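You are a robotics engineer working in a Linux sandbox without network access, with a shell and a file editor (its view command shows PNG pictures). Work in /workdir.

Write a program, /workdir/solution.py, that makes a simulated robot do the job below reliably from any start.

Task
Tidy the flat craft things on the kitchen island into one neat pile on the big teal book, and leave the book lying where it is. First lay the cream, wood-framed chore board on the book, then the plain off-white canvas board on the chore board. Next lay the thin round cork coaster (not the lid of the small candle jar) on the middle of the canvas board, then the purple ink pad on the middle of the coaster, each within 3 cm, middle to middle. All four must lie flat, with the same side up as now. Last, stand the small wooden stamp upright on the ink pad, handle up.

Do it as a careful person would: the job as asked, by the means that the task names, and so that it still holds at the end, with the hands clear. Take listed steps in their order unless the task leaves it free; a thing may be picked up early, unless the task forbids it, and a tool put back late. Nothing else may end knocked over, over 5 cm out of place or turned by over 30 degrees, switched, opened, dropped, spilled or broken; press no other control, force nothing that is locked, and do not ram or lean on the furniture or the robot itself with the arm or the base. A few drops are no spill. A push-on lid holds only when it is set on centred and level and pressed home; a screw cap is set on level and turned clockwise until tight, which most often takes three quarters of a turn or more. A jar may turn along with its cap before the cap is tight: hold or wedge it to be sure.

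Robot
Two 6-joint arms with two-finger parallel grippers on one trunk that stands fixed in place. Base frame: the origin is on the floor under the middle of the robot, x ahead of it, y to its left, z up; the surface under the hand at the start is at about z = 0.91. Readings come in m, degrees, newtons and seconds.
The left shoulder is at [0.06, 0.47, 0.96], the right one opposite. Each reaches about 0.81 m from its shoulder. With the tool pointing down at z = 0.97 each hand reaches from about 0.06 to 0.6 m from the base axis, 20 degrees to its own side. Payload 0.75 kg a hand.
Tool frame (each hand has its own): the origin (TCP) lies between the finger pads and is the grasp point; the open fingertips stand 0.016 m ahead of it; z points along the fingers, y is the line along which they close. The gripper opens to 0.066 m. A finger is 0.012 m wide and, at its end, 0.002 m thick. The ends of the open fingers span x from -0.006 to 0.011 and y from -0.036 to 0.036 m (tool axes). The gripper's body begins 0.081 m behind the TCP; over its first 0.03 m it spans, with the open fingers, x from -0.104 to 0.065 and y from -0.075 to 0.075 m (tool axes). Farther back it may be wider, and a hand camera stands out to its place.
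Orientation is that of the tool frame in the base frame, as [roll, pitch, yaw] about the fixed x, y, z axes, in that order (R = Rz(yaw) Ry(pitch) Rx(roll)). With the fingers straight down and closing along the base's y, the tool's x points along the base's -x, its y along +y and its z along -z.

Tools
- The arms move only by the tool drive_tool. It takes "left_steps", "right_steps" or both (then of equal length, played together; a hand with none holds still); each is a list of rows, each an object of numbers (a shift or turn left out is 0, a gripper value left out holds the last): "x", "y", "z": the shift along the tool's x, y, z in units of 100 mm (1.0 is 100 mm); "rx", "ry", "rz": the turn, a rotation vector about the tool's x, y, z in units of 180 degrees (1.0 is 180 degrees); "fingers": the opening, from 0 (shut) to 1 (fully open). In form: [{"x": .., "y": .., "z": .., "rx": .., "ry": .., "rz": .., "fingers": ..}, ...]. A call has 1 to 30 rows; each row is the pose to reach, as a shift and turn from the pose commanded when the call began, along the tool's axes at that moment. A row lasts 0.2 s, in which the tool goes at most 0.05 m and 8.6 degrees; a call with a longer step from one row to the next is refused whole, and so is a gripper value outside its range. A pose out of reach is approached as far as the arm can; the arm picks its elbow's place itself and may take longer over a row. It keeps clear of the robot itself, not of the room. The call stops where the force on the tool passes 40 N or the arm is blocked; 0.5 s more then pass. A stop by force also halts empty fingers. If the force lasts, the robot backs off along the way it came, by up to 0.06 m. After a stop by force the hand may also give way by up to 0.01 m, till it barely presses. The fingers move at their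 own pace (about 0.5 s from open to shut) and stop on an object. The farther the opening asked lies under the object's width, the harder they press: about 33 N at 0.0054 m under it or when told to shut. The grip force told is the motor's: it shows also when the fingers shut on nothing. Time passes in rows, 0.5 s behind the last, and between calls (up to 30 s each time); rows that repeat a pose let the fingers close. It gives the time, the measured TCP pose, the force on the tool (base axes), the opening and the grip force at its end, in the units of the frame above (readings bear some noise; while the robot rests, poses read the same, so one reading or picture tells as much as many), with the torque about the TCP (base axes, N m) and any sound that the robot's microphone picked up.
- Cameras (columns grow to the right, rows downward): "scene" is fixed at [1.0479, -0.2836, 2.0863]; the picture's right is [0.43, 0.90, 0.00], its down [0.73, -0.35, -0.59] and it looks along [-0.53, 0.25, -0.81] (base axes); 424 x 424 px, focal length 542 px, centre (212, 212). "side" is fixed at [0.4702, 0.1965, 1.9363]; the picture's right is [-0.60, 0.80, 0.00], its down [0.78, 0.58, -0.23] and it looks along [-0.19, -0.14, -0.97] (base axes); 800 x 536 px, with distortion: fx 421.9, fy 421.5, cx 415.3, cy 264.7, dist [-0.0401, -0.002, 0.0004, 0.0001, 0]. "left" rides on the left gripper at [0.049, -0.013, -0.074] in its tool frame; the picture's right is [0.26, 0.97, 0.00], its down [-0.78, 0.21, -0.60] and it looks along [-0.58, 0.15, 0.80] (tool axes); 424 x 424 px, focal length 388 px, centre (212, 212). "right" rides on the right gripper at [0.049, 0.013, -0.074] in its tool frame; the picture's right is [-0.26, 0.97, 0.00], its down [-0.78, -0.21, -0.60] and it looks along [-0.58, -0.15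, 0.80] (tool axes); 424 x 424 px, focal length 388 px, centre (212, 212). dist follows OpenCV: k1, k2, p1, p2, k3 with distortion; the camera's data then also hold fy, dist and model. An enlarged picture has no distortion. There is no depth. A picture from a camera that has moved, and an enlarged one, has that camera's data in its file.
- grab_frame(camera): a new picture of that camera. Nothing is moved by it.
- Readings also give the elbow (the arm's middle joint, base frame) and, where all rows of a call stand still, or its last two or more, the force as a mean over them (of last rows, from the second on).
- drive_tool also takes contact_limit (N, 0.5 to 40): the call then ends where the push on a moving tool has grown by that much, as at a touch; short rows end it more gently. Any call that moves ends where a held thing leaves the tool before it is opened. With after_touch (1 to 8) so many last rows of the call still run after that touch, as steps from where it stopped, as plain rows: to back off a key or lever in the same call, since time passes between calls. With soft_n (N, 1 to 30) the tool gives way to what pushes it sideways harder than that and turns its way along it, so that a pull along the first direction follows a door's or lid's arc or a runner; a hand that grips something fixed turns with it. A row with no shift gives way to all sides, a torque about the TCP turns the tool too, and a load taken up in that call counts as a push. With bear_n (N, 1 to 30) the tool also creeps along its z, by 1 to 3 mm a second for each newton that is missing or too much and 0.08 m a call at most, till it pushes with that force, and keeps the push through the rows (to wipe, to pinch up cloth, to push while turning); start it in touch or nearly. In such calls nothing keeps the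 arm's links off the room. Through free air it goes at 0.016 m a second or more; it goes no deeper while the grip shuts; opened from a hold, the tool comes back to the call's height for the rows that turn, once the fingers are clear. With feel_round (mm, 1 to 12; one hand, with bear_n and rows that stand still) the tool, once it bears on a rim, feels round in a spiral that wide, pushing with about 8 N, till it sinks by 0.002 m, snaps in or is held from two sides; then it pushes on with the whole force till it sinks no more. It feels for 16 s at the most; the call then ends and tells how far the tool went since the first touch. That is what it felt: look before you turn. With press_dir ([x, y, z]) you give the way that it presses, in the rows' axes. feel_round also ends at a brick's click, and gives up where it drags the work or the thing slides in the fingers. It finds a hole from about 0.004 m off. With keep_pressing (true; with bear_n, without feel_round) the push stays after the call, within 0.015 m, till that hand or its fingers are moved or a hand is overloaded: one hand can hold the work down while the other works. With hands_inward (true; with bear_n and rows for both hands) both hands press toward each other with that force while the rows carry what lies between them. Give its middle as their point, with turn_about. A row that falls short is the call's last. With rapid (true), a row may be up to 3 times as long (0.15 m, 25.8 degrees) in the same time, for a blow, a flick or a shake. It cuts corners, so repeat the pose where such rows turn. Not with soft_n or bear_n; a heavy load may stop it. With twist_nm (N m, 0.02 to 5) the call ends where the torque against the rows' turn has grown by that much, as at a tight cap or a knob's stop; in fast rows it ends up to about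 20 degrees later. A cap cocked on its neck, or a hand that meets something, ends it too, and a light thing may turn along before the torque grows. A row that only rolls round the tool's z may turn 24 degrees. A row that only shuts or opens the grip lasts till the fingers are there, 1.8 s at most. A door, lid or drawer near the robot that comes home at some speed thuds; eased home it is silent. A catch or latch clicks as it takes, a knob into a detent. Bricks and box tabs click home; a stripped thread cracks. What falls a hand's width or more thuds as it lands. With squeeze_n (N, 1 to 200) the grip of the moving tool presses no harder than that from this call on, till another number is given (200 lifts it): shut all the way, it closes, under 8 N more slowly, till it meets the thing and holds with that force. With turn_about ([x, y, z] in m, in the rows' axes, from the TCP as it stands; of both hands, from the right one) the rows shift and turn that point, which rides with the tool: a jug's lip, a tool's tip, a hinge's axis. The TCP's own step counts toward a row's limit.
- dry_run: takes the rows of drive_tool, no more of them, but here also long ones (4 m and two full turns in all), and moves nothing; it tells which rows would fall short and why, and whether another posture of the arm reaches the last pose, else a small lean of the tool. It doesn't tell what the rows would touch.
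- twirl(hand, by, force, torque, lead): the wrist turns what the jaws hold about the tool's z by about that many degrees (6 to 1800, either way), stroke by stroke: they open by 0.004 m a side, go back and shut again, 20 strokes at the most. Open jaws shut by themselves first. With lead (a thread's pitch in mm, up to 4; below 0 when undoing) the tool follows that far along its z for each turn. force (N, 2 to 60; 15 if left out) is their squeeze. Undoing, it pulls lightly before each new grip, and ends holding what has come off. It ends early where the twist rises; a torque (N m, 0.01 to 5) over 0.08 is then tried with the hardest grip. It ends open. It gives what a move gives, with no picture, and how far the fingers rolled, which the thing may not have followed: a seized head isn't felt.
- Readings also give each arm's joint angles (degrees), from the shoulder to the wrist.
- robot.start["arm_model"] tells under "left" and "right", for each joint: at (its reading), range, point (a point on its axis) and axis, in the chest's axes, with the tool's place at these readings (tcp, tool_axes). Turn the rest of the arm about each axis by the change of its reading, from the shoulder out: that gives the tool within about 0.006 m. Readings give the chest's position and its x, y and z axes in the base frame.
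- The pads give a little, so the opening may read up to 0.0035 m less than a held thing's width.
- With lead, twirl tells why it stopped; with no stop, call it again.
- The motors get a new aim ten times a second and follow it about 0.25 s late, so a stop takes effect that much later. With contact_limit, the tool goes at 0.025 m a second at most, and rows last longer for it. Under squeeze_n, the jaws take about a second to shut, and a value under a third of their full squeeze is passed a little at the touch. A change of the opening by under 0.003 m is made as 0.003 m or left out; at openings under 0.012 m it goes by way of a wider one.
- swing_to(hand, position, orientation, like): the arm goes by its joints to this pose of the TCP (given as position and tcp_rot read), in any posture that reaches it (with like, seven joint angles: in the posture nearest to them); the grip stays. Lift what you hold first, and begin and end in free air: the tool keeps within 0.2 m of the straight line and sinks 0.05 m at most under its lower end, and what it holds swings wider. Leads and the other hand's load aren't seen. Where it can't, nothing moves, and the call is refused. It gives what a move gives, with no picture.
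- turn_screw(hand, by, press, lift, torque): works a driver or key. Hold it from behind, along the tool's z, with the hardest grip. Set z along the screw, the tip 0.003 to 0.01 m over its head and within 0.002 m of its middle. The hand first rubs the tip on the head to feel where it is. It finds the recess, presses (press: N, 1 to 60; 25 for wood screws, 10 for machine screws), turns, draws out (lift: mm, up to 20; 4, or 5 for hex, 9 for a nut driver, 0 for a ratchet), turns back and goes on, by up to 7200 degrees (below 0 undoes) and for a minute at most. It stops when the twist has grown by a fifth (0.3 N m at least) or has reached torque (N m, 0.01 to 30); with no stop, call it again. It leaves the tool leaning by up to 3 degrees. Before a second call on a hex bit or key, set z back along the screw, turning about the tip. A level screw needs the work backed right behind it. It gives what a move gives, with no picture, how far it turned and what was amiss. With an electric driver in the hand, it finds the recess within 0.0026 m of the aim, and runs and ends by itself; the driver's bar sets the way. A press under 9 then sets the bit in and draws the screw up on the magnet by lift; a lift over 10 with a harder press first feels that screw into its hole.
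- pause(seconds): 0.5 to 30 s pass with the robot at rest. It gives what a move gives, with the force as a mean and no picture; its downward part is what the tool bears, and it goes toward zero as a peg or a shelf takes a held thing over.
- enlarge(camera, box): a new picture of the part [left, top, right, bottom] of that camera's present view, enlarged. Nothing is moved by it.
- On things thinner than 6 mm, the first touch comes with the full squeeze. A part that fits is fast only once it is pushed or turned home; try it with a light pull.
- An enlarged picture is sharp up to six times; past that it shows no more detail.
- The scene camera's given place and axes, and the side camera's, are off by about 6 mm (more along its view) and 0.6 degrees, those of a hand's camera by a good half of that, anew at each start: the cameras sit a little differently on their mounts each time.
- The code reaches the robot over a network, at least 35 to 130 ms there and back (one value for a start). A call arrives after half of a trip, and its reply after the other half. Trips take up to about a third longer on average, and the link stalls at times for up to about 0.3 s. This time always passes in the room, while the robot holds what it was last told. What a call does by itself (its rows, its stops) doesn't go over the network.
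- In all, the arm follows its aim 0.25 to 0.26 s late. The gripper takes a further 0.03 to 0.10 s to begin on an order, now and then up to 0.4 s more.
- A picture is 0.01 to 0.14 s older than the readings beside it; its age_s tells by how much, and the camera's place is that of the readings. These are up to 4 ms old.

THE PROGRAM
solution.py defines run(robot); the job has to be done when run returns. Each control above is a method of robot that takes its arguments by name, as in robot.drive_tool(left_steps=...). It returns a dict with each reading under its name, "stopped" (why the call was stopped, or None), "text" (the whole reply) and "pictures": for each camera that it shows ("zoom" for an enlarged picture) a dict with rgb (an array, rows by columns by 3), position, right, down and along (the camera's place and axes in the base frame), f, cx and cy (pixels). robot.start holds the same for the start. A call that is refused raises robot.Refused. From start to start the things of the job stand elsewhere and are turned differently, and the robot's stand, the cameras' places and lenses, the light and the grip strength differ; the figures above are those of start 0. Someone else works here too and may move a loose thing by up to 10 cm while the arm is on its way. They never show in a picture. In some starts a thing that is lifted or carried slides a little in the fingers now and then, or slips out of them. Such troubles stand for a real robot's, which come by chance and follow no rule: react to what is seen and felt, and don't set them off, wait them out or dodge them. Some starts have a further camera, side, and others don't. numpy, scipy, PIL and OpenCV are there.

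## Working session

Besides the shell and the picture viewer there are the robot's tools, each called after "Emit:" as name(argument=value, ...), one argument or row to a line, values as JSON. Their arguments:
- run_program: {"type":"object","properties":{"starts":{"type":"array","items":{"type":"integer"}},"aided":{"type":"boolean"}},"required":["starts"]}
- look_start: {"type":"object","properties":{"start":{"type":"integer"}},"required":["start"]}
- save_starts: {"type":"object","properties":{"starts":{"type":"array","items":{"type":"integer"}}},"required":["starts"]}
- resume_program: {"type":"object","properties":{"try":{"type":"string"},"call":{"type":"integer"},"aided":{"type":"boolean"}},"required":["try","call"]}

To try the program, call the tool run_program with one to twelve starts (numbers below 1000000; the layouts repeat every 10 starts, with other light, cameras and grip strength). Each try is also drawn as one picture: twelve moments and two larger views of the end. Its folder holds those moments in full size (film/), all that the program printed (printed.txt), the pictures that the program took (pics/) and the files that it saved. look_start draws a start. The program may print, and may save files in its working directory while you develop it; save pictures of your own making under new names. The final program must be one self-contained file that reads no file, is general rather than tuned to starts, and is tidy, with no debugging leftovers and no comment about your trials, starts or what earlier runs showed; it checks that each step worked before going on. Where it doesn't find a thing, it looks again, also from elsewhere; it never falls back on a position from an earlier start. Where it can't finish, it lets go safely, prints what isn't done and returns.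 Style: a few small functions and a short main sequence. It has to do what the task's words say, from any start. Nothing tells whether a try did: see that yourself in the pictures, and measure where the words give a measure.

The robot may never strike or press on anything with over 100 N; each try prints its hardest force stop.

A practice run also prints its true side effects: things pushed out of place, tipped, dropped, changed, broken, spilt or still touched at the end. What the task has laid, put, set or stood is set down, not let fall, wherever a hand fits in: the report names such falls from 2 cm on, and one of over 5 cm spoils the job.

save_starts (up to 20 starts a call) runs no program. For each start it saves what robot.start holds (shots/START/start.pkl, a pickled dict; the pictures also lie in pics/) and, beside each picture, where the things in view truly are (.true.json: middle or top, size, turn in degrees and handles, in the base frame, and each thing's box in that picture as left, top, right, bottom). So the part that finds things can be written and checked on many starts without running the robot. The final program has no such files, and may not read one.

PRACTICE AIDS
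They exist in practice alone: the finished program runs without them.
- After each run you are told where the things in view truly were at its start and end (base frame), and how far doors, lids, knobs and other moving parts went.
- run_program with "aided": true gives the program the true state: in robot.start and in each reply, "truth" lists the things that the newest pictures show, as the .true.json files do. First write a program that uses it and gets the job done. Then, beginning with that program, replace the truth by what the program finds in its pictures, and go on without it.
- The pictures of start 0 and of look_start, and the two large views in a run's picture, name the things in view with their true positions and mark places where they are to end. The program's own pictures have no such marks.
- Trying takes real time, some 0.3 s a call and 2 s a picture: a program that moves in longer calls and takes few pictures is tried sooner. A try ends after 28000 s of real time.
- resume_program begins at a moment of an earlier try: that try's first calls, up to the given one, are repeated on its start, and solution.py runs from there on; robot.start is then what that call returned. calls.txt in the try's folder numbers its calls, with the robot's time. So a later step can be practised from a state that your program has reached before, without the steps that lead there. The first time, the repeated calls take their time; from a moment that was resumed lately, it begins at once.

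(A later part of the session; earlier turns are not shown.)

```bash
cd /workdir; for d in runs/007_*; do echo == $d; grep -E 'STATE|PRINT|Push|Drag|CARRY|now|held off|real|Trace|Error' $d/notes.txt | cut -c1-110 | sed 's/^\[[0-9]*\] //' | tr '\n' '|' | sed 's/  */ /g; s/|STATE/\nSTATE/g'; echo; done
```

```text
== runs/007_start10
STATE chore board [-0.071, 0.171, -0.028] -3|Push left [0.3228, 0.2588] 0.0421 [0.0, -0.0, -1.0]| now [0.33, 0.257, 0.913] 177| now [0.323, 0.258, 0.913] 177
STATE chore board [-0.093, 0.178, -0.028] -4|CARRY left [10.0, 4.0, 8.0]| held off [-0.0012, -0.0007, 0.0005]
STATE chore board [0.016, 0.0, -0.0] 2|Push left [0.415, 0.08] 0.04 [0.4994, 0.025, -0.866]|PRINT the chore board has moved
STATE chore board [-0.034, -0.014, -0.0] 2|Push left [0.415, 0.08] 0.0427 [-0.0, -0.0, -1.0]| now [0.42, 0.073, 0.941] -177
STATE chore board [0.005, -0.007, -0.0] 2
STATE canvas board [-0.03, -0.204, -0.034] -21|Push right [0.3265, -0.1282] 0.0415 [0.0, -0.0, -1.0]| now [0.335, -0.119, 0.912] 161| now [0.328, -0.12, 0.912] 161
STATE canvas board [-0.093, -0.193, -0.034] -22|CARRY right [-10.0, 20.0, 8.0]| held off [0.002, -0.001, 0.0004]
STATE canvas board [0.013, 0.0, 0.0] -1|Push left [0.418, 0.072] 0.04 [0.4998, 0.0125, -0.866]| now [0.422, 0.075, 0.946] -180| now [0.416, 0.074, 0.946] -180
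STATE canvas board [-0.002, 0.002, 0.0] -3
STATE coaster [-0.092, -0.391, -0.038] -85|Push right [0.281, -0.0733] 0.04 [0.0, -0.0, -1.0]| now [0.284, -0.074, 0.913] -81
STATE coaster [-0.132, -0.148, -0.038] -81|CARRY right [0.0, 15.0, 26.0]| held off [0.0018, -0.003, 0.0015]
STATE coaster [0.008, -0.001, 0.0] -66
STATE ink pad [0.221, 0.225, -0.044] 72|CARRY left [5.0, -4.0, 65.0]| held off [-0.0016, -0.0022, 0.0003]
STATE ink pad [-0.002, -0.003, 0.0] 66
STATE stamp [0.228, 0.057, -0.056] 41|CARRY left [-31.5918, 0.0, 50.0]| held off [-0.002, 0.0009, 0.0019]
STATE stamp [-0.001, 0.001, 0.0] 41|PRINT done|real 752 cpu 8|
== runs/007_start11
STATE chore board [-0.03, 0.232, -0.028] 44|Push left [0.3129, 0.2556] 0.0488 [0.0, -0.0, -1.0]| now [0.318, 0.263, 0.913] -137| now [0.314, 0.26, 0.913] -139
STATE chore board [-0.102, 0.23, -0.028] 40|CARRY left [30.0, -40.0, 8.0]| held off [-0.0002, 0.0018, 0.0021]
STATE chore board [0.018, 0.003, -0.0] -3|Push left [0.415, 0.03] 0.041 [0.4992, -0.0281, -0.866]| now [0.42, 0.033, 0.941] 178| now [0.416, 0.033, 0.941] 177
STATE chore board [0.001, 0.003, -0.0] -4
STATE canvas board [-0.032, -0.204, -0.034] 4|Push right [0.328, -0.1512] 0.0427 [0.0, 0.0, -1.0]| now [0.334, -0.161, 0.912] -179| now [0.326, -0.157, 0.912] -179
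STATE canvas board [-0.09, -0.19, -0.034] 4|CARRY right [0.0, 0.0, 8.0]| held off [-0.0008, 0.0009, -0.0007]
STATE canvas board [0.008, 0.001, 0.0] 3
STATE coaster [0.028, -0.39, -0.038] -32|Push right [0.281, -0.1233] 0.04 [0.0, -0.0, -1.0]| now [0.285, -0.12, 0.913] -37
STATE coaster [-0.137, -0.154, -0.038] -38|CARRY right [0.0, 0.0, 26.0]| held off [-0.0001, 0.0024, 0.0011]
STATE coaster [0.011, 0.003, 0.0] -37
STATE ink pad [0.235, 0.229, -0.044] 54|Drag left [0.44, 0.266] 0.0 [0.4715, -0.1664, -0.866]| now [0.442, 0.267, 0.916] 18| now [0.441, 0.266, 0.916] 18
STATE ink pad [0.037, 0.229, -0.044] 54|CARRY left [18.0, -17.0, 65.0]| held off [0.0003, 0.0025, 0.001]
STATE ink pad [0.0, 0.002, 0.0] 37
STATE stamp [0.175, 0.149, -0.056] 68|CARRY left [-28.5639, 0.0, 65.0]| held off [0.0017, 0.0049, 0.0012]
STATE stamp [0.002, 0.004, 0.0] 67|PRINT done|real 716 cpu 10|
== runs/007_start12
STATE chore board [-0.051, 0.205, -0.028] -88|Push left [0.2913, 0.2889] 0.0402 [0.0, 0.0, -1.0]| now [0.292, 0.286, 0.913] 92
STATE chore board [-0.123, 0.206, -0.028] -89|CARRY left [20.0, -91.0, 14.0]| held off [0.0002, -0.0005, 0.0003]
STATE chore board [0.023, -0.265, -0.024] 5|Drag right [0.3208, -0.1034] 0.0 [0.0, 0.0, -1.0]| now [0.328, -0.106, 0.917] 6| now [0.322, -0.103, 0.917] 6
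STATE chore board [-0.093, -0.185, -0.024] 5|CARRY right [10.0, -5.0, 14.0]| held off [-0.0001, 0.0005, 0.0014]
STATE chore board [0.015, 0.001, 0.004] 2|Push left [0.415, 0.082] 0.04 [0.4996, 0.0208, -0.866]| now [0.415, 0.084, 0.945] 2
STATE chore board [0.0, 0.002, 0.004] 1|PRINT no move chore board|real 437 cpu 6|
== runs/007_start14
STATE chore board [-0.077, 0.233, -0.028] 64|Push left [0.3099, 0.3056] 0.0519 [0.0, -0.0, -1.0]| now [0.314, 0.314, 0.913] -115| now [0.313, 0.314, 0.913] -115| now [0.313, 0.314, 0.913] -115| now [0.313, 0.314, 0.913] -115
STATE chore board [-0.102, 0.234, -0.028] 64|CARRY left [30.0, -64.0, 14.0]| held off [0.0032, -0.0057, -0.0032]
STATE chore board [0.01, -0.01, -0.0] -1|Push right [0.415, 0.08] 0.0566 [-0.0, 0.5, -0.866]| now [0.425, 0.07, 0.941] 180| now [0.424, 0.077, 0.941] -179| now [0.423, 0.078, 0.941] -179| now [0.421, 0.08, 0.941] 180
STATE chore board [0.006, 0.0, -0.0] -1
STATE canvas board [-0.049, -0.219, -0.034] 22|Push right [0.2895, -0.1333] 0.0443 [0.0, 0.0, -1.0]| now [0.289, -0.144, 0.912] -154
STATE canvas board [-0.133, -0.224, -0.034] 26|CARRY left [-10.0, -25.0, 8.0]| held off [0.0074, -0.0072, -0.0027]
STATE canvas board [0.008, -0.01, 0.0] 0|Push right [0.421, 0.08] 0.0512 [-0.0, 0.5, -0.866]| now [0.429, 0.07, 0.946] 180| now [0.429, 0.07, 0.946] 180| now [0.429, 0.07, 0.946] 180| now [0.429, 0.07, 0.946] 180
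STATE canvas board [0.008, -0.01, 0.0] 0|Push right [0.421, 0.08] 0.0512 [-0.0, 0.5, -0.866]| now [0.429, 0.07, 0.946] 180| now [0.429, 0.07, 0.946] 180| now [0.429, 0.07, 0.946] 180| now [0.429, 0.07, 0.946] 180
STATE canvas board [0.008, -0.01, 0.0] 0|Push right [0.421, 0.08] 0.0512 [-0.0, 0.5, -0.866]| now [0.429, 0.07, 0.946] 180| now [0.429, 0.07, 0.946] 180| now [0.429, 0.07, 0.946] 180| now [0.429, 0.07, 0.946] 180
STATE canvas board [0.008, -0.01, 0.0] 0|Push right [0.421, 0.08] 0.0512 [-0.0, 0.5, -0.866]| now [0.429, 0.07, 0.946] 180| now [0.429, 0.07, 0.946] 180| now [0.429, 0.07, 0.946] 180| now [0.429, 0.07, 0.946] 180|PRINT failed canvas board|real 571 cpu 8|
== runs/007_start15
STATE chore board [-0.064, 0.235, -0.028] 72|Push left [0.3167, 0.3014] 0.0512 [0.0, -0.0, -1.0]| now [0.32, 0.313, 0.913] -107| now [0.319, 0.313, 0.913] -107| now [0.319, 0.313, 0.913] -107| now [0.319, 0.313, 0.913] -107
STATE chore board [-0.096, 0.233, -0.028] 72|CARRY left [40.0, -72.0, 14.0]| held off [0.0014, -0.0033, -0.0015]
STATE chore board [-0.024, 0.014, -0.0] 1|Push left [0.415, 0.08] 0.0404 [-0.0, 0.0, -1.0]| now [0.415, 0.082, 0.941] -178
STATE chore board [0.0, 0.001, -0.0] 1
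STATE canvas board [-0.013, -0.21, -0.034] -8|Push right [0.3286, -0.1099] 0.0404 [0.0, -0.0, -1.0]| now [0.329, -0.114, 0.912] -7
STATE canvas board [-0.087, -0.195, -0.034] -9|CARRY right [0.0, 8.0, 8.0]| held off [0.0088, -0.0012, -0.0015]
STATE canvas board [0.013, -0.002, 0.0] 0|Push left [0.402, 0.08] 0.0404 [0.5, -0.0019, -0.866]| now [0.401, 0.082, 0.946] 0
STATE canvas board [-0.001, 0.002, 0.0] -1
STATE coaster [-0.088, -0.378, -0.038] -3|Push right [0.281, -0.0733] 0.04 [0.0, -0.0, -1.0]| now [0.28, -0.071, 0.913] -11
STATE coaster [-0.121, -0.152, -0.038] -11|CARRY right [0.0, 15.0, 20.0]| held off [-0.0001, -0.0002, 0.0005]
STATE coaster [0.009, 0.001, 0.0] 6
STATE ink pad [0.156, 0.24, -0.044] -18|CARRY left [-13.0, 14.0, 65.0]| held off [-0.0024, 0.0013, -0.0018]
STATE ink pad [-0.002, 0.0, 0.0] -5
STATE stamp [0.262, 0.107, -0.056] -83|CARRY left [-26.1701, 0.0, 55.0]| held off [-0.0023, 0.0015, 0.0013]
STATE stamp [-0.001, 0.001, 0.0] -83|PRINT done|real 812 cpu 9|
== runs/007_start16
STATE chore board [-0.036, 0.237, -0.028] -20|Push left [0.3036, 0.3341] 0.0538 [0.0, 0.0, -1.0]| now [0.311, 0.328, 0.913] 166| now [0.304, 0.328, 0.913] 168
STATE chore board [-0.111, 0.198, -0.028] -13|CARRY left [30.0, 13.0, 14.0]| held off [0.001, -0.0019, 0.0008]
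STATE chore board [0.009, 0.016, -0.0] -5|Push left [0.415, 0.13] 0.0443 [0.0, 0.0, -1.0]| now [0.42, 0.131, 0.941] 176| now [0.42, 0.128, 0.941] 176
STATE chore board [0.005, -0.002, -0.0] -5
STATE canvas board [-0.048, -0.197, -0.034] 5|Push right [0.328, -0.0512] 0.0435 [0.0, 0.0, -1.0]| now [0.335, -0.06, 0.912] -179| now [0.326, -0.057, 0.912] -179
STATE canvas board [-0.094, -0.185, -0.034] 5|CARRY left [0.0, 0.0, 8.0]| held off [-0.0017, -0.0006, 0.0008]
STATE canvas board [0.011, -0.001, 0.0] 5
STATE coaster [0.021, -0.398, -0.036] -85|Push right [0.281, -0.0233] 0.04 [0.0, -0.0, -1.0]| now [0.286, -0.027, 0.913] -90| now [0.281, -0.021, 0.913] -90
STATE coaster [-0.15, -0.148, -0.038] 89|CARRY left [0.0, 0.0, 26.0]| held off [-0.0005, -0.0006, 0.002]
STATE coaster [0.007, 0.001, 0.0] 89
STATE ink pad [0.178, 0.237, -0.044] -72|CARRY left [18.0, -17.0, 65.0]| held off [0.0002, 0.0007, -0.0014]
STATE ink pad [0.001, -0.001, 0.0] -90
STATE stamp [0.16, 0.044, -0.056] 18|CARRY left [-29.0555, 0.0, 65.0]| held off [0.0019, 0.0013, 0.0011]
STATE stamp [0.005, -0.002, 0.0] 15|PRINT done|real 685 cpu 8|
== runs/007_start17
STATE chore board [-0.047, 0.238, -0.028] 37|Push left [0.371, 0.3021] 0.0424 [0.0, 0.0, -1.0]| now [0.379, 0.298, 0.913] -141| now [0.375, 0.297, 0.913] -141| now [0.373, 0.297, 0.913] -141
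STATE chore board [-0.092, 0.217, -0.028] 38|CARRY left [10.0, -38.0, 14.0]| held off [0.0014, 0.0003, 0.0021]
STATE chore board [0.019, -0.002, -0.0] -4|Push left [0.465, 0.08] 0.04 [0.706, -0.0388, -0.7071]| now [0.473, 0.079, 0.941] 177| now [0.464, 0.08, 0.941] 178
STATE chore board [-0.001, 0.0, -0.0] -3
STATE canvas board [-0.045, -0.204, -0.034] -10|Push right [0.3803, -0.1196] 0.0402 [0.2529, -0.055, -0.9659]| now [0.386, -0.118, 0.912] 168| now [0.381, -0.118, 0.912] 168
STATE canvas board [-0.083, -0.198, -0.034] -10|CARRY right [0.0, 13.0, 8.0]| held off [-0.0001, 0.0002, 0.0013]
STATE canvas board [0.016, 0.001, 0.0] 5|Push left [0.461, 0.079] 0.04 [0.7066, 0.0265, -0.7071]| now [0.465, 0.079, 0.946] -177| now [0.462, 0.078, 0.946] -177
STATE canvas board [0.001, -0.001, 0.0] 5
STATE coaster [-0.039, -0.379, -0.038] -85|Push right [0.331, -0.0733] 0.04 [0.0, -0.0, -1.0]| now [0.336, -0.072, 0.913] 95
STATE coaster [-0.126, -0.15, -0.038] -88|CARRY right [0.0, 75.0, 14.0]| held off [0.0053, -0.004, 0.0025]
STATE coaster [0.008, 0.005, 0.0] -11
STATE ink pad [0.144, 0.213, -0.044] -42|CARRY left [310.0, -39.0, 65.0]| held off [0.0042, 0.0015, 0.0001]
STATE ink pad [0.005, 0.003, 0.0] -81
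STATE stamp [0.233, 0.195, -0.056] 49|CARRY left [-17.0653, 0.0, 50.0]| held off [0.0008, 0.0004, -0.001]
STATE stamp [0.003, 0.001, 0.0] 49|PRINT done|real 813 cpu 8|
== runs/007_start18
STATE chore board [0.003, 0.222, -0.028] 60|Push left [0.3074, 0.3067] 0.0447 [0.0, -0.0, -1.0]| now [0.316, 0.327, 0.913] 61| now [0.315, 0.327, 0.913] 61|PRINT the chore board doesn't follow the fingers
STATE chore board [-0.1, 0.247, -0.028] 60|CARRY left [30.0, -60.0, 14.0]| held off [0.0017, -0.0079, -0.0034]
STATE chore board [0.011, -0.013, -0.0] 0|Push right [0.415, 0.08] 0.0512 [-0.0138, 0.4998, -0.866]| now [0.426, 0.067, 0.941] 1| now [0.424, 0.072, 0.941] 1| now [0.423, 0.073, 0.941] 1| now [0.422, 0.075, 0.941] 0
STATE chore board [0.007, -0.006, -0.0] 0
STATE canvas board [-0.05, -0.181, -0.034] -1|Push right [0.3271, -0.0993] 0.0404 [0.0, -0.0, -1.0]| now [0.323, -0.1, 0.912] 178
STATE canvas board [-0.099, -0.174, -0.034] -3|CARRY right [0.0, 3.0, 8.0]| held off [0.0044, 0.0001, 0.0016]
STATE canvas board [0.007, -0.001, 0.0] 1
STATE coaster [-0.009, -0.382, -0.038] 82|Push right [0.281, -0.0733] 0.04 [0.0, -0.0, -1.0]| now [0.277, -0.076, 0.913] 93
STATE coaster [-0.151, -0.149, -0.038] -89|CARRY right [0.0, 15.0, 26.0]| held off [0.0001, 0.0, -0.0005]
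STATE coaster [0.0, -0.001, 0.0] -71
STATE ink pad [0.19, 0.256, -0.044] 31|CARRY left [-38.0, 39.0, 65.0]|PRINT missed the ink pad
STATE ink pad [0.202, 0.262, -0.044] 31|CARRY left [-38.0, 39.0, 65.0]|PRINT missed the ink pad
STATE ink pad [0.226, 0.286, -0.044] 30|CARRY left [-39.0, 40.0, 65.0]|PRINT missed the ink pad
STATE ink pad [0.259, 0.314, -0.044] 28|CARRY left [-41.0, 42.0, 60.0]|PRINT missed the ink pad
STATE ink pad [0.743, 0.786, -0.877] -88|PRINT no move ink pad|real 773 cpu 28|
```

```bash
cd /workdir && grep -A9 -m1 'STATE ink pad' runs/007_start18/notes.txt | cut -c1-190; head -3 runs/007_start18/notes.txt; echo; sed -n 1,24p runs/007_start12/notes.txt | cut -c1-190; echo; for s in 15 17 11; do grep -E 'CARRY|landed|opened|away' runs/007_start$s/notes.txt | head -18 | cut -c1-190; done
```

```text
[218] STATE ink pad [0.19, 0.256, -0.044] 31
[218] CARRY left [-38.0, 39.0, 65.0]
[223]    ready    tip [0.6104, 0.3348, 0.9535] miss [-0.0002, -0.0007, -0.0008] F [2.6, -1.4, 5.3] w 0.0656 [0.619, 0.329, 0.916] -38.0 0 [0.91, 0.922]
[231]    at grasp tip [0.6214, 0.3276, 0.9232] miss [0.0022, -0.0013, 0.0064] F [-4.9, -0.7, 11.2] w 0.0656 [0.624, 0.328, 0.916] -39.0 0 [0.91, 0.922]
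[232]    gripped  tip [0.622, 0.3295, 0.9237] miss [0.0027, 0.0006, 0.0069] F [1.5, -0.1, 13.3] w 0.0
[232] PRINT missed the ink pad
[237] STATE ink pad [0.202, 0.262, -0.044] 31
[237] CARRY left [-38.0, 39.0, 65.0]
[242]    ready    tip [0.6225, 0.3399, 0.9536] miss [-0.0001, -0.0016, -0.0007] F [13.2, -3.3, -0.1] w 0.0659 [0.631, 0.335, 0.916] -38.0 0 [0.91, 0.922]
[249]    at grasp tip [0.6335, 0.3335, 0.9229] miss [0.0023, -0.0015, 0.0061] F [-0.1, -1.3, 9.6] w 0.0659 [0.635, 0.333, 0.916] -38.0 0 [0.91, 0.922]
[32] left [1.04, 0.07, 0.3, -3.73, -1.53, -0.79] [0.0048, -0.0002, 0.0014] [0.223, 0.1968, 0.0862]
[32] right [-0.36, 0.12, -0.69, 1.6, -1.21, 0.9] [-0.0003, -0.0012, -0.0025] [-0.2808, -0.2218, -0.1522]
[32] scene [-0.4095, 0.435, -0.3395] [0.008, -0.0034, -0.0017]

[32] left [0.59, 0.09, -0.03, -1.24, -0.34, 1.4] [0.0012, 0.0005, 0.0002] [0.0546, 0.1557, 0.087]
[32] right [-0.49, -0.2, 0.6, 1.15, -0.42, -1.26] [0.0002, 0.0038, -0.0063] [-0.0347, 0.0401, 0.0134]
[32] scene [-0.2033, -0.0449, -0.4206] [0.0034, 0.0023, -0.0108]
[36] STATE chore board [-0.051, 0.205, -0.028] -88
[36] Push left [0.2913, 0.2889] 0.0402 [0.0, 0.0, -1.0]
[42]    pressed  tip [0.4444, 0.2827, 0.9092] miss [0.0014, 0.001, 0.0002] F [18.1, -6.0, 0.5] w 0.04
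[43]    slid     tip [0.3735, 0.2868, 0.9098] miss [0.003, 0.0013, 0.0008] F [14.8, -5.6, 2.0] w 0.04
[44]       now [0.292, 0.286, 0.913] 92
[49] STATE chore board [-0.123, 0.206, -0.028] -89
[49] CARRY left [20.0, -91.0, 14.0]
[54]    ready    tip [0.2093, 0.2563, 0.9429] miss [0.0005, 0.0006, -0.0002] F [-0.2, 10.1, 4.5] w 0.03 [0.292, 0.286, 0.913] 2.0 0 [0.91, 0.916]
[60]    at grasp tip [0.2522, 0.2725, 0.9125] miss [-0.0, 0.0009, -0.0005] F [-1.7, -5.8, -3.7] w 0.03 [0.292, 0.286, 0.913] 2.0 0 [0.91, 0.916]
[61]    gripped  tip [0.2534, 0.2725, 0.9157] miss [0.001, 0.001, 0.0025] F [-2.0, -10.7, 0.0] w 0.0072
[64]    lifted   tip [0.2558, 0.2734, 0.9898] miss [0.0003, -0.0004, -0.001] F [-0.6, -0.9, -10.4] w 0.0052 [0.296, 0.287, 0.98] 2.0 14 [0.954, 1.006]
[68]    hover    tip [0.4035, 0.1163, 0.9907] miss [0.0002, -0.0004, -0.0001] F [-10.8, 4.2, 1.3] w 0.0052 [0.416, 0.077, 0.981] -89.0 14 [0.954, 1.007]
[69]    held off [0.0002, -0.0005, 0.0003]
[73]    landed   tip [0.4038, 0.118, 0.9746] miss [0.0005, 0.0013, -0.0003] F [0.7, -0.3, 6.9] w 0.0052 [0.416, 0.079, 0.964] -89.0 14 [0.938, 0.99]
[74]    opened   tip [0.403, 0.118, 0.9741] miss [-0.0003, 0.0013, -0.0008] F [-0.9, 1.1, -1.1] w 0.0133
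[76]    away     tip [0.4069, 0.1049, 0.9622] miss [-0.0003, -0.0007, 0.002] F [-10.7, 9.0, -2.1] w 0.066 [0.438, -0.183, 0.917] -84.0 0 [0.914, 0.92]
[78]    away     tip [0.3924, 0.1469, 0.9594] miss [-0.0006, 0.0002, -0.0007] F [11.7, -9.9, -0.1] w 0.066 [0.438, -0.183, 0.917] -84.0 0 [0.914, 0.92]
[80]    away     tip [0.3898, 0.1557, 0.9912] miss [0.0001, -0.0005, 0.0012] F [1.4, -2.1, -8.7] w 0.066 [0.438, -0.183, 0.917] -84.0 0 [0.914, 0.92]
[84] STATE chore board [0.023, -0.265, -0.024] 5
[84] Drag right [0.3208, -0.1034] 0.0 [0.0, 0.0, -1.0]
[89]    pressed  tip [0.4599, -0.1831, 0.9177] miss [0.0008, -0.0, 0.0047] F [9.8, 6.4, 16.1] w 0.0

[54] CARRY left [40.0, -72.0, 14.0]
[83]    landed   tip [0.3444, 0.1247, 0.9927] miss [0.0013, 0.0004, 0.0002] F [0.9, -3.2, 5.5] w 0.0053 [0.42, 0.075, 0.97] 90.0 14 [0.938, 1.003]
[84]    opened   tip [0.3454, 0.1257, 0.9905] miss [0.0023, 0.0013, -0.0019] F [2.2, 0.3, 4.6] w 0.0133
[86]    away     tip [0.351, 0.1192, 0.9612] miss [-0.0012, 0.0006, 0.0011] F [-7.8, 11.4, -4.0] w 0.0661 [0.421, 0.075, 0.95] 91.0 5 [0.938, 0.962]
[88]    away     tip [0.3163, 0.142, 0.9579] miss [-0.0006, 0.0013, -0.0022] F [9.8, -12.0, -1.4] w 0.0661 [0.39, 0.096, 0.946] 91.0 3 [0.938, 0.955]
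[90]    away     tip [0.3074, 0.1466, 0.9916] miss [-0.001, 0.0007, 0.0015] F [1.3, 0.5, -9.1] w 0.0661 [0.391, 0.094, 0.941] 92.0 0 [0.938, 0.944]
[124] CARRY right [0.0, 8.0, 8.0]
[147]    landed   tip [0.3431, 0.0713, 0.9717] miss [-0.0006, 0.0012, -0.0002] F [0.3, 4.7, 5.1] w 0.003 [0.424, 0.081, 0.96] 0.0 8 [0.942, 0.978]
[148]    opened   tip [0.3432, 0.0715, 0.9691] miss [-0.0005, 0.0014, -0.0029] F [-0.9, -8.7, 3.1] w 0.0129
[150]    away     tip [0.3562, 0.0701, 0.9677] miss [-0.0005, -0.0017, 0.0016] F [-11.2, -30.2, -6.7] w 0.0657 [0.428, 0.081, 0.952] 1.0 4 [0.943, 0.962]
[153]    away     tip [0.313, 0.0661, 0.9678] miss [-0.0003, 0.0004, 0.0016] F [3.8, 11.5, -5.0] w 0.0657 [0.415, 0.078, 0.946] 1.0 0 [0.944, 0.948]
[156]    away     tip [0.3027, 0.0645, 0.9982] miss [-0.0005, 0.0003, 0.0022] F [-0.6, -3.0, -9.6] w 0.0657 [0.415, 0.078, 0.946] 1.0 0 [0.944, 0.948]
[192] CARRY right [0.0, 15.0, 20.0]
[221]    landed   tip [0.379, 0.0768, 0.9767] miss [-0.0007, -0.0004, 0.0004] F [1.6, 5.3, 6.0] w 0.0049 [0.402, 0.082, 0.968] 4.0 20 [0.947, 0.989]
[222]    opened   tip [0.3785, 0.0777, 0.9756] miss [-0.0012, 0.0005, -0.0007] F [2.2, 3.1, 4.7] w 0.0129
[224]    away     tip [0.3957, 0.0798, 0.9717] miss [0.0009, -0.0013, 0.0016] F [-13.6, -32.1, -7.8] w 0.0657 [0.408, 0.083, 0.957] 5.0 8 [0.947, 0.968]
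[226]    away     tip [0.3582, 0.0723, 0.9685] miss [0.0003, 0.001, -0.0016] F [12.3, 31.0, 3.9] w 0.0657 [0.381, 0.076, 0.951] 5.0 0 [0.948, 0.954]
[228]    away     tip [0.3476, 0.0684, 0.9974] miss [-0.0005, -0.0002, -0.0026] F [-0.7, -3.4, -9.1] w 0.0657 [0.381, 0.076, 0.951] 5.0 0 [0.948, 0.954]
[53] CARRY left [10.0, -38.0, 14.0]
[75]    landed   tip [0.3968, 0.1162, 0.9912] miss [-0.0005, -0.0, 0.0008] F [3.8, -1.6, 6.9] w 0.0051 [0.468, 0.081, 0.972] 90.0 14 [0.94, 1.004]
[76]    opened   tip [0.3965, 0.1164, 0.9894] miss [-0.0009, 0.0002, -0.0009] F [-0.2, -0.7, 1.8] w 0.0132
[78]    away     tip [0.4059, 0.1119, 0.9613] miss [0.0004, 0.0, 0.0012] F [-11.5, 13.3, -4.7] w 0.0659 [0.474, 0.077, 0.955] 90.0 7 [0.938, 0.972]
[80]    away     tip [0.3675, 0.132, 0.9592] miss [0.0007, -0.0005, -0.0009] F [10.3, -13.6, 1.4] w 0.0659 [0.484, 0.078, 0.941] 87.0 0 [0.938, 0.944]
[82]    away     tip [0.3569, 0.137, 0.9894] miss [-0.001, -0.0002, -0.0006] F [0.9, -1.2, -10.1] w 0.0659 [0.484, 0.078, 0.941] 87.0 0 [0.938, 0.944]
[121] CARRY right [0.0, 13.0, 8.0]
[149]    landed   tip [0.3912, 0.0634, 0.9737] miss [-0.0008, 0.0004, 0.0007] F [1.0, 3.6, 4.4] w 0.003 [0.464, 0.081, 0.963] -179.0 8 [0.945, 0.982]
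[150]    opened   tip [0.3912, 0.0632, 0.9724] miss [-0.0008, 0.0003, -0.0006] F [0.3, -1.4, 1.4] w 0.013
[152]    away     tip [0.4052, 0.0664, 0.9679] miss [0.0001, 0.0004, 0.0018] F [-13.3, -27.0, -7.8] w 0.0635 [0.476, 0.082, 0.957] -179.0 7 [0.941, 0.973]
[154]    away     tip [0.3634, 0.056, 0.9635] miss [0.0005, -0.0002, -0.0026] F [9.7, 26.1, 3.5] w 0.0659 [0.477, 0.08, 0.946] -177.0 0 [0.944, 0.948]
[156]    away     tip [0.3521, 0.0543, 0.9944] miss [-0.0009, 0.0004, -0.0017] F [0.5, -0.2, -8.3] w 0.0659 [0.477, 0.08, 0.946] -177.0 0 [0.944, 0.948]
[191] CARRY right [0.0, 75.0, 14.0]
[218]    landed   tip [0.4522, 0.0507, 0.9697] miss [-0.0009, 0.0008, -0.0005] F [-12.9, -10.3, 2.4] w 0.0049 [0.467, 0.075, 0.964] 170.0 14 [0.949, 0.979]
[219]    opened   tip [0.4524, 0.0512, 0.9707] miss [-0.0008, 0.0013, 0.0005] F [-12.6, -10.2, 2.4] w 0.0127
[221]    away     tip [0.4586, 0.0699, 0.9722] miss [0.0002, 0.0009, 0.0021] F [-19.2, -22.7, -7.0] w 0.0659 [0.469, 0.083, 0.958] 172.0 9 [0.947, 0.969]
[223]    away     tip [0.4499, 0.036, 0.9689] miss [0.0006, 0.0006, -0.0012] F [19.8, 20.8, 3.2] w 0.0659 [0.467, 0.074, 0.951] 172.0 0 [0.948, 0.954]
[225]    away     tip [0.4487, 0.0248, 0.999] miss [0.0019, -0.001, -0.0011] F [-0.4, -0.3, -9.0] w 0.0659 [0.467, 0.074, 0.951] 172.0 0 [0.948, 0.954]
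[50] CARRY left [30.0, -40.0, 8.0]
[73]    landed   tip [0.3466, 0.0425, 0.9671] miss [0.0001, 0.0006, 0.0007] F [0.6, 2.3, 3.4] w 0.0053 [0.415, 0.033, 0.959] 90.0 8 [0.941, 0.978]
[74]    opened   tip [0.3466, 0.0418, 0.9679] miss [0.0001, -0.0001, 0.0014] F [-0.7, -1.2, 3.7] w 0.0132
[76]    away     tip [0.3596, 0.0396, 0.9608] miss [-0.0008, 0.0001, 0.0007] F [-6.7, 15.0, -3.7] w 0.066 [0.432, 0.032, 0.948] 89.0 4 [0.938, 0.958]
[78]    away     tip [0.3185, 0.0476, 0.9599] miss [0.0001, 0.0007, -0.0002] F [6.8, -16.4, -1.4] w 0.066 [0.433, 0.033, 0.941] 88.0 0 [0.938, 0.944]
[80]    away     tip [0.3081, 0.0485, 0.9901] miss [-0.0002, -0.0001, 0.0001] F [-0.1, 1.6, -9.4] w 0.066 [0.433, 0.033, 0.941] 88.0 0 [0.938, 0.944]
[116] CARRY right [0.0, 0.0, 8.0]
[138]    landed   tip [0.3458, 0.0326, 0.9709] miss [0.0012, -0.0002, 0.0] F [-0.4, 3.1, 4.1] w 0.003 [0.417, 0.034, 0.96] -179.0 8 [0.944, 0.977]
[139]    opened   tip [0.3458, 0.0326, 0.9709] miss [0.0012, -0.0002, 0.0] F [-1.9, -4.4, 3.6] w 0.013
[141]    away     tip [0.3581, 0.0326, 0.9684] miss [0.0003, -0.0003, 0.0023] F [-7.8, -24.5, -5.7] w 0.066 [0.424, 0.034, 0.956] -179.0 6 [0.942, 0.97]
[143]    away     tip [0.3145, 0.0326, 0.9634] miss [0.0006, -0.0001, -0.0027] F [7.4, 23.7, 1.0] w 0.066 [0.422, 0.034, 0.946] -179.0 0 [0.944, 0.948]
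[145]    away     tip [0.3033, 0.0331, 0.9946] miss [-0.0005, 0.0003, -0.0014] F [0.7, -1.0, -9.0] w 0.066 [0.422, 0.034, 0.946] -179.0 0 [0.944, 0.948]
[164] CARRY right [0.0, 0.0, 26.0]
[191]    landed   tip [0.3983, 0.0347, 0.9864] miss [-0.0004, 0.0004, 0.0009] F [-0.7, 4.6, 5.6] w 0.0047 [0.425, 0.036, 0.975] -39.0 25 [0.943, 1.006]
[192]    opened   tip [0.3989, 0.0338, 0.9845] miss [0.0003, -0.0004, -0.001] F [-3.0, -4.3, 2.0] w 0.0127
[194]    away     tip [0.4124, 0.034, 0.9728] miss [-0.0002, -0.0002, 0.0028] F [-12.1, -26.9, -6.6] w 0.066 [0.428, 0.036, 0.958] -37.0 8 [0.945, 0.97]
[196]    away     tip [0.3778, 0.0343, 0.9697] miss [0.0009, 0.0001, -0.0004] F [10.8, 28.7, 4.3] w 0.066 [0.403, 0.037, 0.951] -36.0 0 [0.948, 0.954]
[198]    away     tip [0.3665, 0.0351, 0.9983] miss [-0.0002, 0.0009, -0.0017] F [0.5, -0.3, -7.9] w 0.066 [0.403, 0.037, 0.951] -36.0 0 [0.948, 0.954]
```

```bash
cd /workdir; ls; ls dev; cat build.sh; wc -l dev/*.py; cat dev/p1_core.py
```

```text
build.sh
dev
pics
runs
shots
solution.py
start0
aid.py
aid2.py
ba.py
camerr.py
common.py
exp1.py
exp2.py
exp2b.py
exp3.py
exp3b.py
jl.py
lagfit.py
lagfit2.py
lib0.py
loc.py
o.png
o1.py
old
p1_core.py
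p2_calib.py
p3_things.py
p4_bench0.py
p5_flat.py
p5_plan.py
p6_act.py
scenes0.png
scenes10.png
sheet.py
summ.py
t_plan.py
wrap.py
cat dev/p1_core.py dev/p2_calib.py dev/p3_things.py dev/p4_bench0.py dev/p5_plan.py dev/p6_act.py dev/aid.py dev/aid2.py dev/wrap.py > solution.py
    7 dev/aid.py
   34 dev/aid2.py
   42 dev/ba.py
   31 dev/camerr.py
   27 dev/common.py
   19 dev/exp1.py
   44 dev/exp2.py
    9 dev/exp2b.py
    9 dev/exp3.py
   43 dev/exp3b.py
   22 dev/jl.py
   21 dev/lagfit.py
   23 dev/lagfit2.py
   85 dev/lib0.py
   59 dev/loc.py
    8 dev/o1.py
  315 dev/p1_core.py
   60 dev/p2_calib.py
   94 dev/p3_things.py
   25 dev/p4_bench0.py
  118 dev/p5_flat.py
  253 dev/p5_plan.py
  119 dev/p6_act.py
    8 dev/sheet.py
   15 dev/summ.py
   16 dev/t_plan.py
   28 dev/wrap.py
 1534 total
import itertools
import math
from functools import partial

import cv2
import numpy as np
from scipy.optimize import least_squares, linprog
from scipy.spatial.transform import Rotation

TOP = 0.91              # height of the island's top
SAFE = 1.05             # a hand above this height passes over all that stands on it
TIP = 0.016             # from the TCP to the fingertips
FINGER = 0.011          # from there to their lower corner
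OPEN = 0.066            # the gripper's widest opening
UP = np.array([0.0, 0.0, 1.0])


class Trouble(Exception):
    """A step could not be done as planned."""


# ---------------------------------------------------------------- geometry

def rot_y(a):
    c, s = math.cos(a), math.sin(a)
    return np.array([[c, 0, s], [0, 1, 0], [-s, 0, c]])


def rot_z(a):
    c, s = math.cos(a), math.sin(a)
    return np.array([[c, -s, 0], [s, c, 0], [0, 0, 1]])


def turn(vector):
    return cv2.Rodrigues(np.array(vector, float))[0]


def turn_of(matrix):
    return Rotation.from_matrix(matrix).as_rotvec()


def pose(position, axes=np.eye(3)):
    out = np.eye(4)
    out[:3, :3], out[:3, 3] = axes, position
    return out


def shifted(frame, by):
    return pose(frame[:3, 3] + by, frame[:3, :3])


def nudged(frame, change):
    """The frame turned about its own origin by change[:3] and shifted by change[3:]."""
    return pose(frame[:3, 3] + change[3:], turn(change[:3]) @ frame[:3, :3])


def apply(frame, points):
    return np.asarray(points) @ frame[:3, :3].T + frame[:3, 3]


def wrap(angle, period=2 * math.pi):
    return (angle + period / 2) % period - period / 2


def heading(angle):
    return np.array([math.cos(angle), math.sin(angle), 0.0])


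def tool_axes(yaw, dip, roll=0.0):
    """Fingers along yaw and dip below the level; at roll 0 they close along a level line."""
    return rot_z(yaw) @ rot_y(math.pi / 2 + dip) @ rot_z(roll)


def tip_pose(point, axes):
    """The tool's pose that puts the middle of the fingertips at the point."""
    return pose(point - TIP * axes[:, 2], axes)


def line(start, end, step=0.025):
    """Evenly spaced poses after start, up to and including end."""
    shift, twist = end[:3, 3] - start[:3, 3], turn_of(end[:3, :3] @ start[:3, :3].T)
    count = max(1, math.ceil(np.linalg.norm(shift) / step), math.ceil(np.linalg.norm(twist) / (4 * step)))
    return [nudged(start, np.r_[twist, shift] * k / count) for k in range(1, count + 1)]


def route(poses, step=0.025):
    return [p for a, b in zip(poses, poses[1:]) for p in line(a, b, step)]


# ---------------------------------------------------------------- arms

def hand_hull(opening):
    """Points all over the hand and wrist, but for the fingers' ends, in the tool frame."""
    half = opening / 2
    blocks = [((-0.012, 0.02), (half, half + 0.016), (-0.02, -0.02)),         # fingers
              ((-0.018, 0.03), (half, half + 0.024), (-0.04, -0.04)),
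              ((-0.022, 0.038), (half, half + 0.034), (-0.075, -0.06)),
              ((-0.03, 0.025), (0, 0.075), (-0.12, -0.081)),                  # rail
              ((-0.112, -0.05), (0, 0.025), (-0.135, -0.078)),                # cameras
              ((0.045, 0.065), (0, 0.025), (-0.092, -0.07)),
              ((-0.04, 0.04), (0, 0.04), (-0.24, -0.15))]                     # wrist
    side = np.array([point for block in blocks for point in itertools.product(
        *(np.linspace(low, high, 1 + math.ceil((high - low) / 0.022)) for low, high in block))])
    return np.r_[side, side * [1, -1, 1]]


class Arm:
    """One arm, steered by the true pose of its tool despite joint offsets, sag and friction."""

    JOINTS = [0, 1, 3, 4, 5, 6]
    UPPER, FORE, HAND = np.array([0.06, 0.0, 0.3]), 0.3, 0.2
    SAG = np.radians([0, 3.0, 1.0, 3.5, 2.6, 0])                # per metre of the hand's lever
    FRICTION = np.radians([0.22, 0.5, 0.58, 0.3, 0.35, 0.24])
    HULL = np.r_[hand_hull(OPEN), [(0, -OPEN / 2, TIP), (0, OPEN / 2, TIP)]]

    def __init__(self, robot, side):
        model = robot.start["arm_model"][side]
        self.robot, self.side = robot, side
        self.inward = -1 if side == "left" else 1
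        self.mirror = np.array([self.inward, 1, 1, self.inward, 1, self.inward])
        self.shoulder = np.add(model["point"][1], robot.start["chest position"])
        self.limits = np.radians(model["range"])[self.JOINTS]
        self.offset = np.zeros(6)           # true joint angles less the read ones
        self.mount = np.eye(4)              # the hand camera's true pose in its given one
        self.read(robot.start)
        self.forget_aim()

    def forward(self, q):
        a = q * self.mirror
        upper = rot_z(a[0]) @ rot_y(a[1])
        fore = upper @ rot_y(a[2])
        axes = fore @ rot_z(a[3]) @ rot_y(a[4]) @ rot_z(a[5])
        return pose(self.shoulder + upper @ self.UPPER + self.FORE * fore[:, 2] + self.HAND * axes[:, 2], axes)

    def postures(self, frame):
        """The joint angles, with the wrist bent either way, that truly reach this pose."""
        x, y, z = frame[:3, 3] - self.HAND * frame[:3, 2] - self.shoulder
        upper, span = math.hypot(*self.UPPER), math.hypot(x, y, z)
        bend = (span ** 2 - upper ** 2 - self.FORE ** 2) / (2 * upper * self.FORE)
        if abs(bend) > 0.95:
            return []
        bend, crook = math.acos(bend), math.atan2(self.UPPER[0], self.UPPER[2])
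        lean = math.acos(z / span) - math.atan2(self.FORE * math.sin(bend), upper + self.FORE * math.cos(bend))
        waist = math.atan2(y, x)
        w = (rot_z(waist) @ rot_y(lean + bend)).T @ frame[:3, :3]
        a = np.array([waist, lean - crook, bend + crook,
                      math.atan2(w[1, 2], w[0, 2]), math.acos(np.clip(w[2, 2], -1, 1)), math.atan2(w[2, 1], -w[2, 0])])
        flipped = a * [1, 1, 1, 1, -1, 1] + [0, 0, 0, math.pi, 0, math.pi]
        both = [wrap(b * self.mirror - self.offset) for b in (a, flipped)]
        return [q for q in both if np.all((q > self.limits[:, 0] + 0.05) & (q < self.limits[:, 1] - 0.05))]

    def track(self, poses, q):
        """The joint angles along the poses, starting near q; None where the arm can't follow."""
        out = []
        for frame in poses:
            near = [p for p in self.postures(frame) if np.abs(p - q).max() < 0.6]
            if not near:
                return None
            q = near[0]
            out.append(q)
        return out

    def true_pose(self, q):
        return self.forward(q + self.offset)

    @property
    def tool(self):
        return self.true_pose(self.q)

    def slack(self, q):
        """How far gravity keeps each joint from its aim, and how much farther friction can."""
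        heights = np.array([apply(self.forward(p), (0, 0, -0.1))[2] for p in (q, *(q + 0.01 * np.eye(6)))])
        lever = (heights[0] - heights[1:]) / 0.01
        return self.SAG * lever, self.FRICTION + self.SAG * np.abs(lever) * [0, 0.33, 0, 0, 0, 0]

    def aim_for(self, goal):
        """The command that brings the joints from the last goal to this one."""
        sag, friction = self.slack(goal)
        self.drag = np.clip(self.drag + 4 * (goal - self.goal), -friction, friction)
        self.goal = goal
        return goal - sag + self.drag

    def forget_aim(self):
        self.goal, self.drag = self.q, np.zeros(6)
        self.aim = self.aim_for(self.q)

    def read(self, reply):
        self.q = np.radians(reply[self.side + "_joint angles"])[self.JOINTS]
        self.width = reply[self.side + "_grip_width"]

    def drive(self, aims, opening=None, **options):
        """Command these joint angles one after the other; opening is one width, or a first and a last."""
        frames = route([self.forward(q) for q in (self.aim, *aims)], 0.036)
        openings = np.linspace(*opening, len(frames)) if np.ndim(opening) else [opening] * len(frames)
        base = self.forward(self.aim)
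        for first in range(0, len(frames), 30):
            part = frames[first:first + 30]
            steps = [tool_row(base, frame, width) for frame, width in zip(part, openings[first:])]
            reply = self.robot.drive_tool(**{self.side + "_steps": steps}, **options)
            self.read(reply)
            if reply["stopped"]:
                self.forget_aim()
                raise Trouble(f"the {self.side} arm was stopped: {reply['stopped']}")
            base = part[-1]
        self.aim = aims[-1]

    def move(self, *poses, step=0.025, opening=None):
        """Take the tool through the poses along straight lines."""
        goals = self.track(route([self.true_pose(self.goal), *poses], step), self.goal)
        if goals is None:
            raise Trouble(f"the {self.side} arm can't follow its path")
        self.drive([self.aim_for(goal) for goal in goals], opening)

    def settle(self, within=0.0015, tries=4):
        """Work off what friction and sag have left of the last move."""
        for _ in range(tries):
            if np.linalg.norm((self.tool - self.true_pose(self.goal))[:3, 3]) < within:
                return
            (sag, friction), miss = self.slack(self.goal), self.goal - self.q
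            way, off = np.sign(miss), np.abs(miss) > 0.0015
            drag = way * np.maximum(way * (self.aim + sag - self.q), 0.7 * friction)
            self.drag = np.where(off, drag, self.drag)
            self.drive([np.where(off, self.goal - sag + drag, self.aim)] * 2)

    def grip(self, opening, **options):
        self.drive([self.aim] * 2, opening, **options)

    def lowest(self, q):
        return apply(self.true_pose(q), self.HULL)[:, 2].min()

    def raised(self, q, height):
        """The joint angles with the shoulder leant back until the whole hand is above that height."""
        while self.lowest(q) < height and q[1] > self.limits[1, 0] + 0.2:
            q = q - [0, 0.02, 0, 0, 0, 0]
        return q

    def lean(self, q, opening=None):
        """Turn the shoulder alone, to these joint angles."""
        if abs(q[1] - self.goal[1]) > 0.001 or opening is not None:
            self.drive([self.aim_for(p) for p in np.linspace(self.goal, q, 2 + int(abs(q[1] - self.goal[1]) / 0.05))[1:]], opening)

    def swing(self, q):
        """Go to these joint angles by the joints, in stages where that is refused."""
        before = self.goal, self.drag
        aim = self.aim_for(q)
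        frame = self.forward(aim)
        try:
            self.read(self.robot.swing_to(
                hand=self.side, position=frame[:3, 3].tolist(), like=np.insert(np.degrees(aim), 2, 0).tolist(),
                orientation=Rotation.from_matrix(frame[:3, :3]).as_euler("xyz", degrees=True).tolist()))
            self.aim = aim
        except self.robot.Refused as refusal:
            self.goal, self.drag = before
            if np.abs(q - self.goal).max() < 0.4:
                raise Trouble(f"the {self.side} arm can't swing there: {refusal}") from refusal
            self.swing((q + self.goal) / 2)
            self.swing(q)

    def travel(self, q, opening=None):
        """Go to these joint angles, passing over everything on the island."""
        if np.abs(q - self.goal).max() > 0.001:
            for height in np.arange(SAFE + 0.005, SAFE + 0.3, 0.02):
                start, end = self.raised(self.goal, height), self.raised(q, height)
                if min(map(self.lowest, np.linspace(start, end, 15))) > SAFE:
                    break
            self.lean(start)
            self.swing(end)
        self.lean(q, opening)

    def park(self):
        """Go up and aside, out of the cameras' and the other arm's way."""
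        self.travel(self.postures(pose([0.25, -0.5 * self.inward, 1.17], tool_axes(0, math.pi / 2)))[0])


def tool_row(base, frame, opening):
    step = np.linalg.inv(base) @ frame
    row = dict(zip(("x", "y", "z", "rx", "ry", "rz"), np.r_[step[:3, 3] * 10, turn_of(step[:3, :3]) / math.pi].tolist()))
    return row if opening is None else dict(row, fingers=float(opening / OPEN))


# ---------------------------------------------------------------- cameras

class View:
    """A picture and the pose of the camera that took it."""

    def __init__(self, picture, correction=np.eye(4)):
        axes = Rotation.from_matrix(np.array([picture[k] for k in ("right", "down", "along")]).T).as_matrix()
        self.given = pose(picture["position"], axes)
        self.frame = self.given @ correction
        self.rgb, self.focal = picture["rgb"], picture["f"]
        self.centre = np.array([picture["cx"], picture["cy"]])

    def project(self, points, frame=None):
        frame = self.frame if frame is None else frame
        local = (points - frame[:3, 3]) @ frame[:3, :3]
        return self.focal * local[..., :2] / np.maximum(local[..., 2:], 1e-3) + self.centre

    def ground(self, pixels, height, frame=None):
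        """Where the rays through the pixels meet the level at this height."""
        frame = self.frame if frame is None else frame
        rays = np.c_[(pixels - self.centre) / self.focal, np.ones(len(pixels))] @ frame[:3, :3].T
        return frame[:3, 3] + rays * (height - frame[2, 3]) / rays[:, 2:]

    def sample(self, points):
        """The colours seen at a grid of points, and which of the points are in the picture."""
        pixels = self.project(points).astype(np.float32)
        inside = np.all((pixels > 2) & (pixels < np.subtract(self.rgb.shape[1::-1], 2)), axis=-1)
        pixels = np.clip(pixels - 0.5, -1, 2000)
        return cv2.remap(self.rgb.astype(np.float32), pixels, None, cv2.INTER_LINEAR, borderMode=cv2.BORDER_REPLICATE), inside


def level_grid(low, high, height, cell):
    xs, ys = (np.arange(a, b, cell) for a, b in zip(low, high))
    return np.stack(np.broadcast_arrays(xs[:, None], ys[None, :], height), axis=-1)
```

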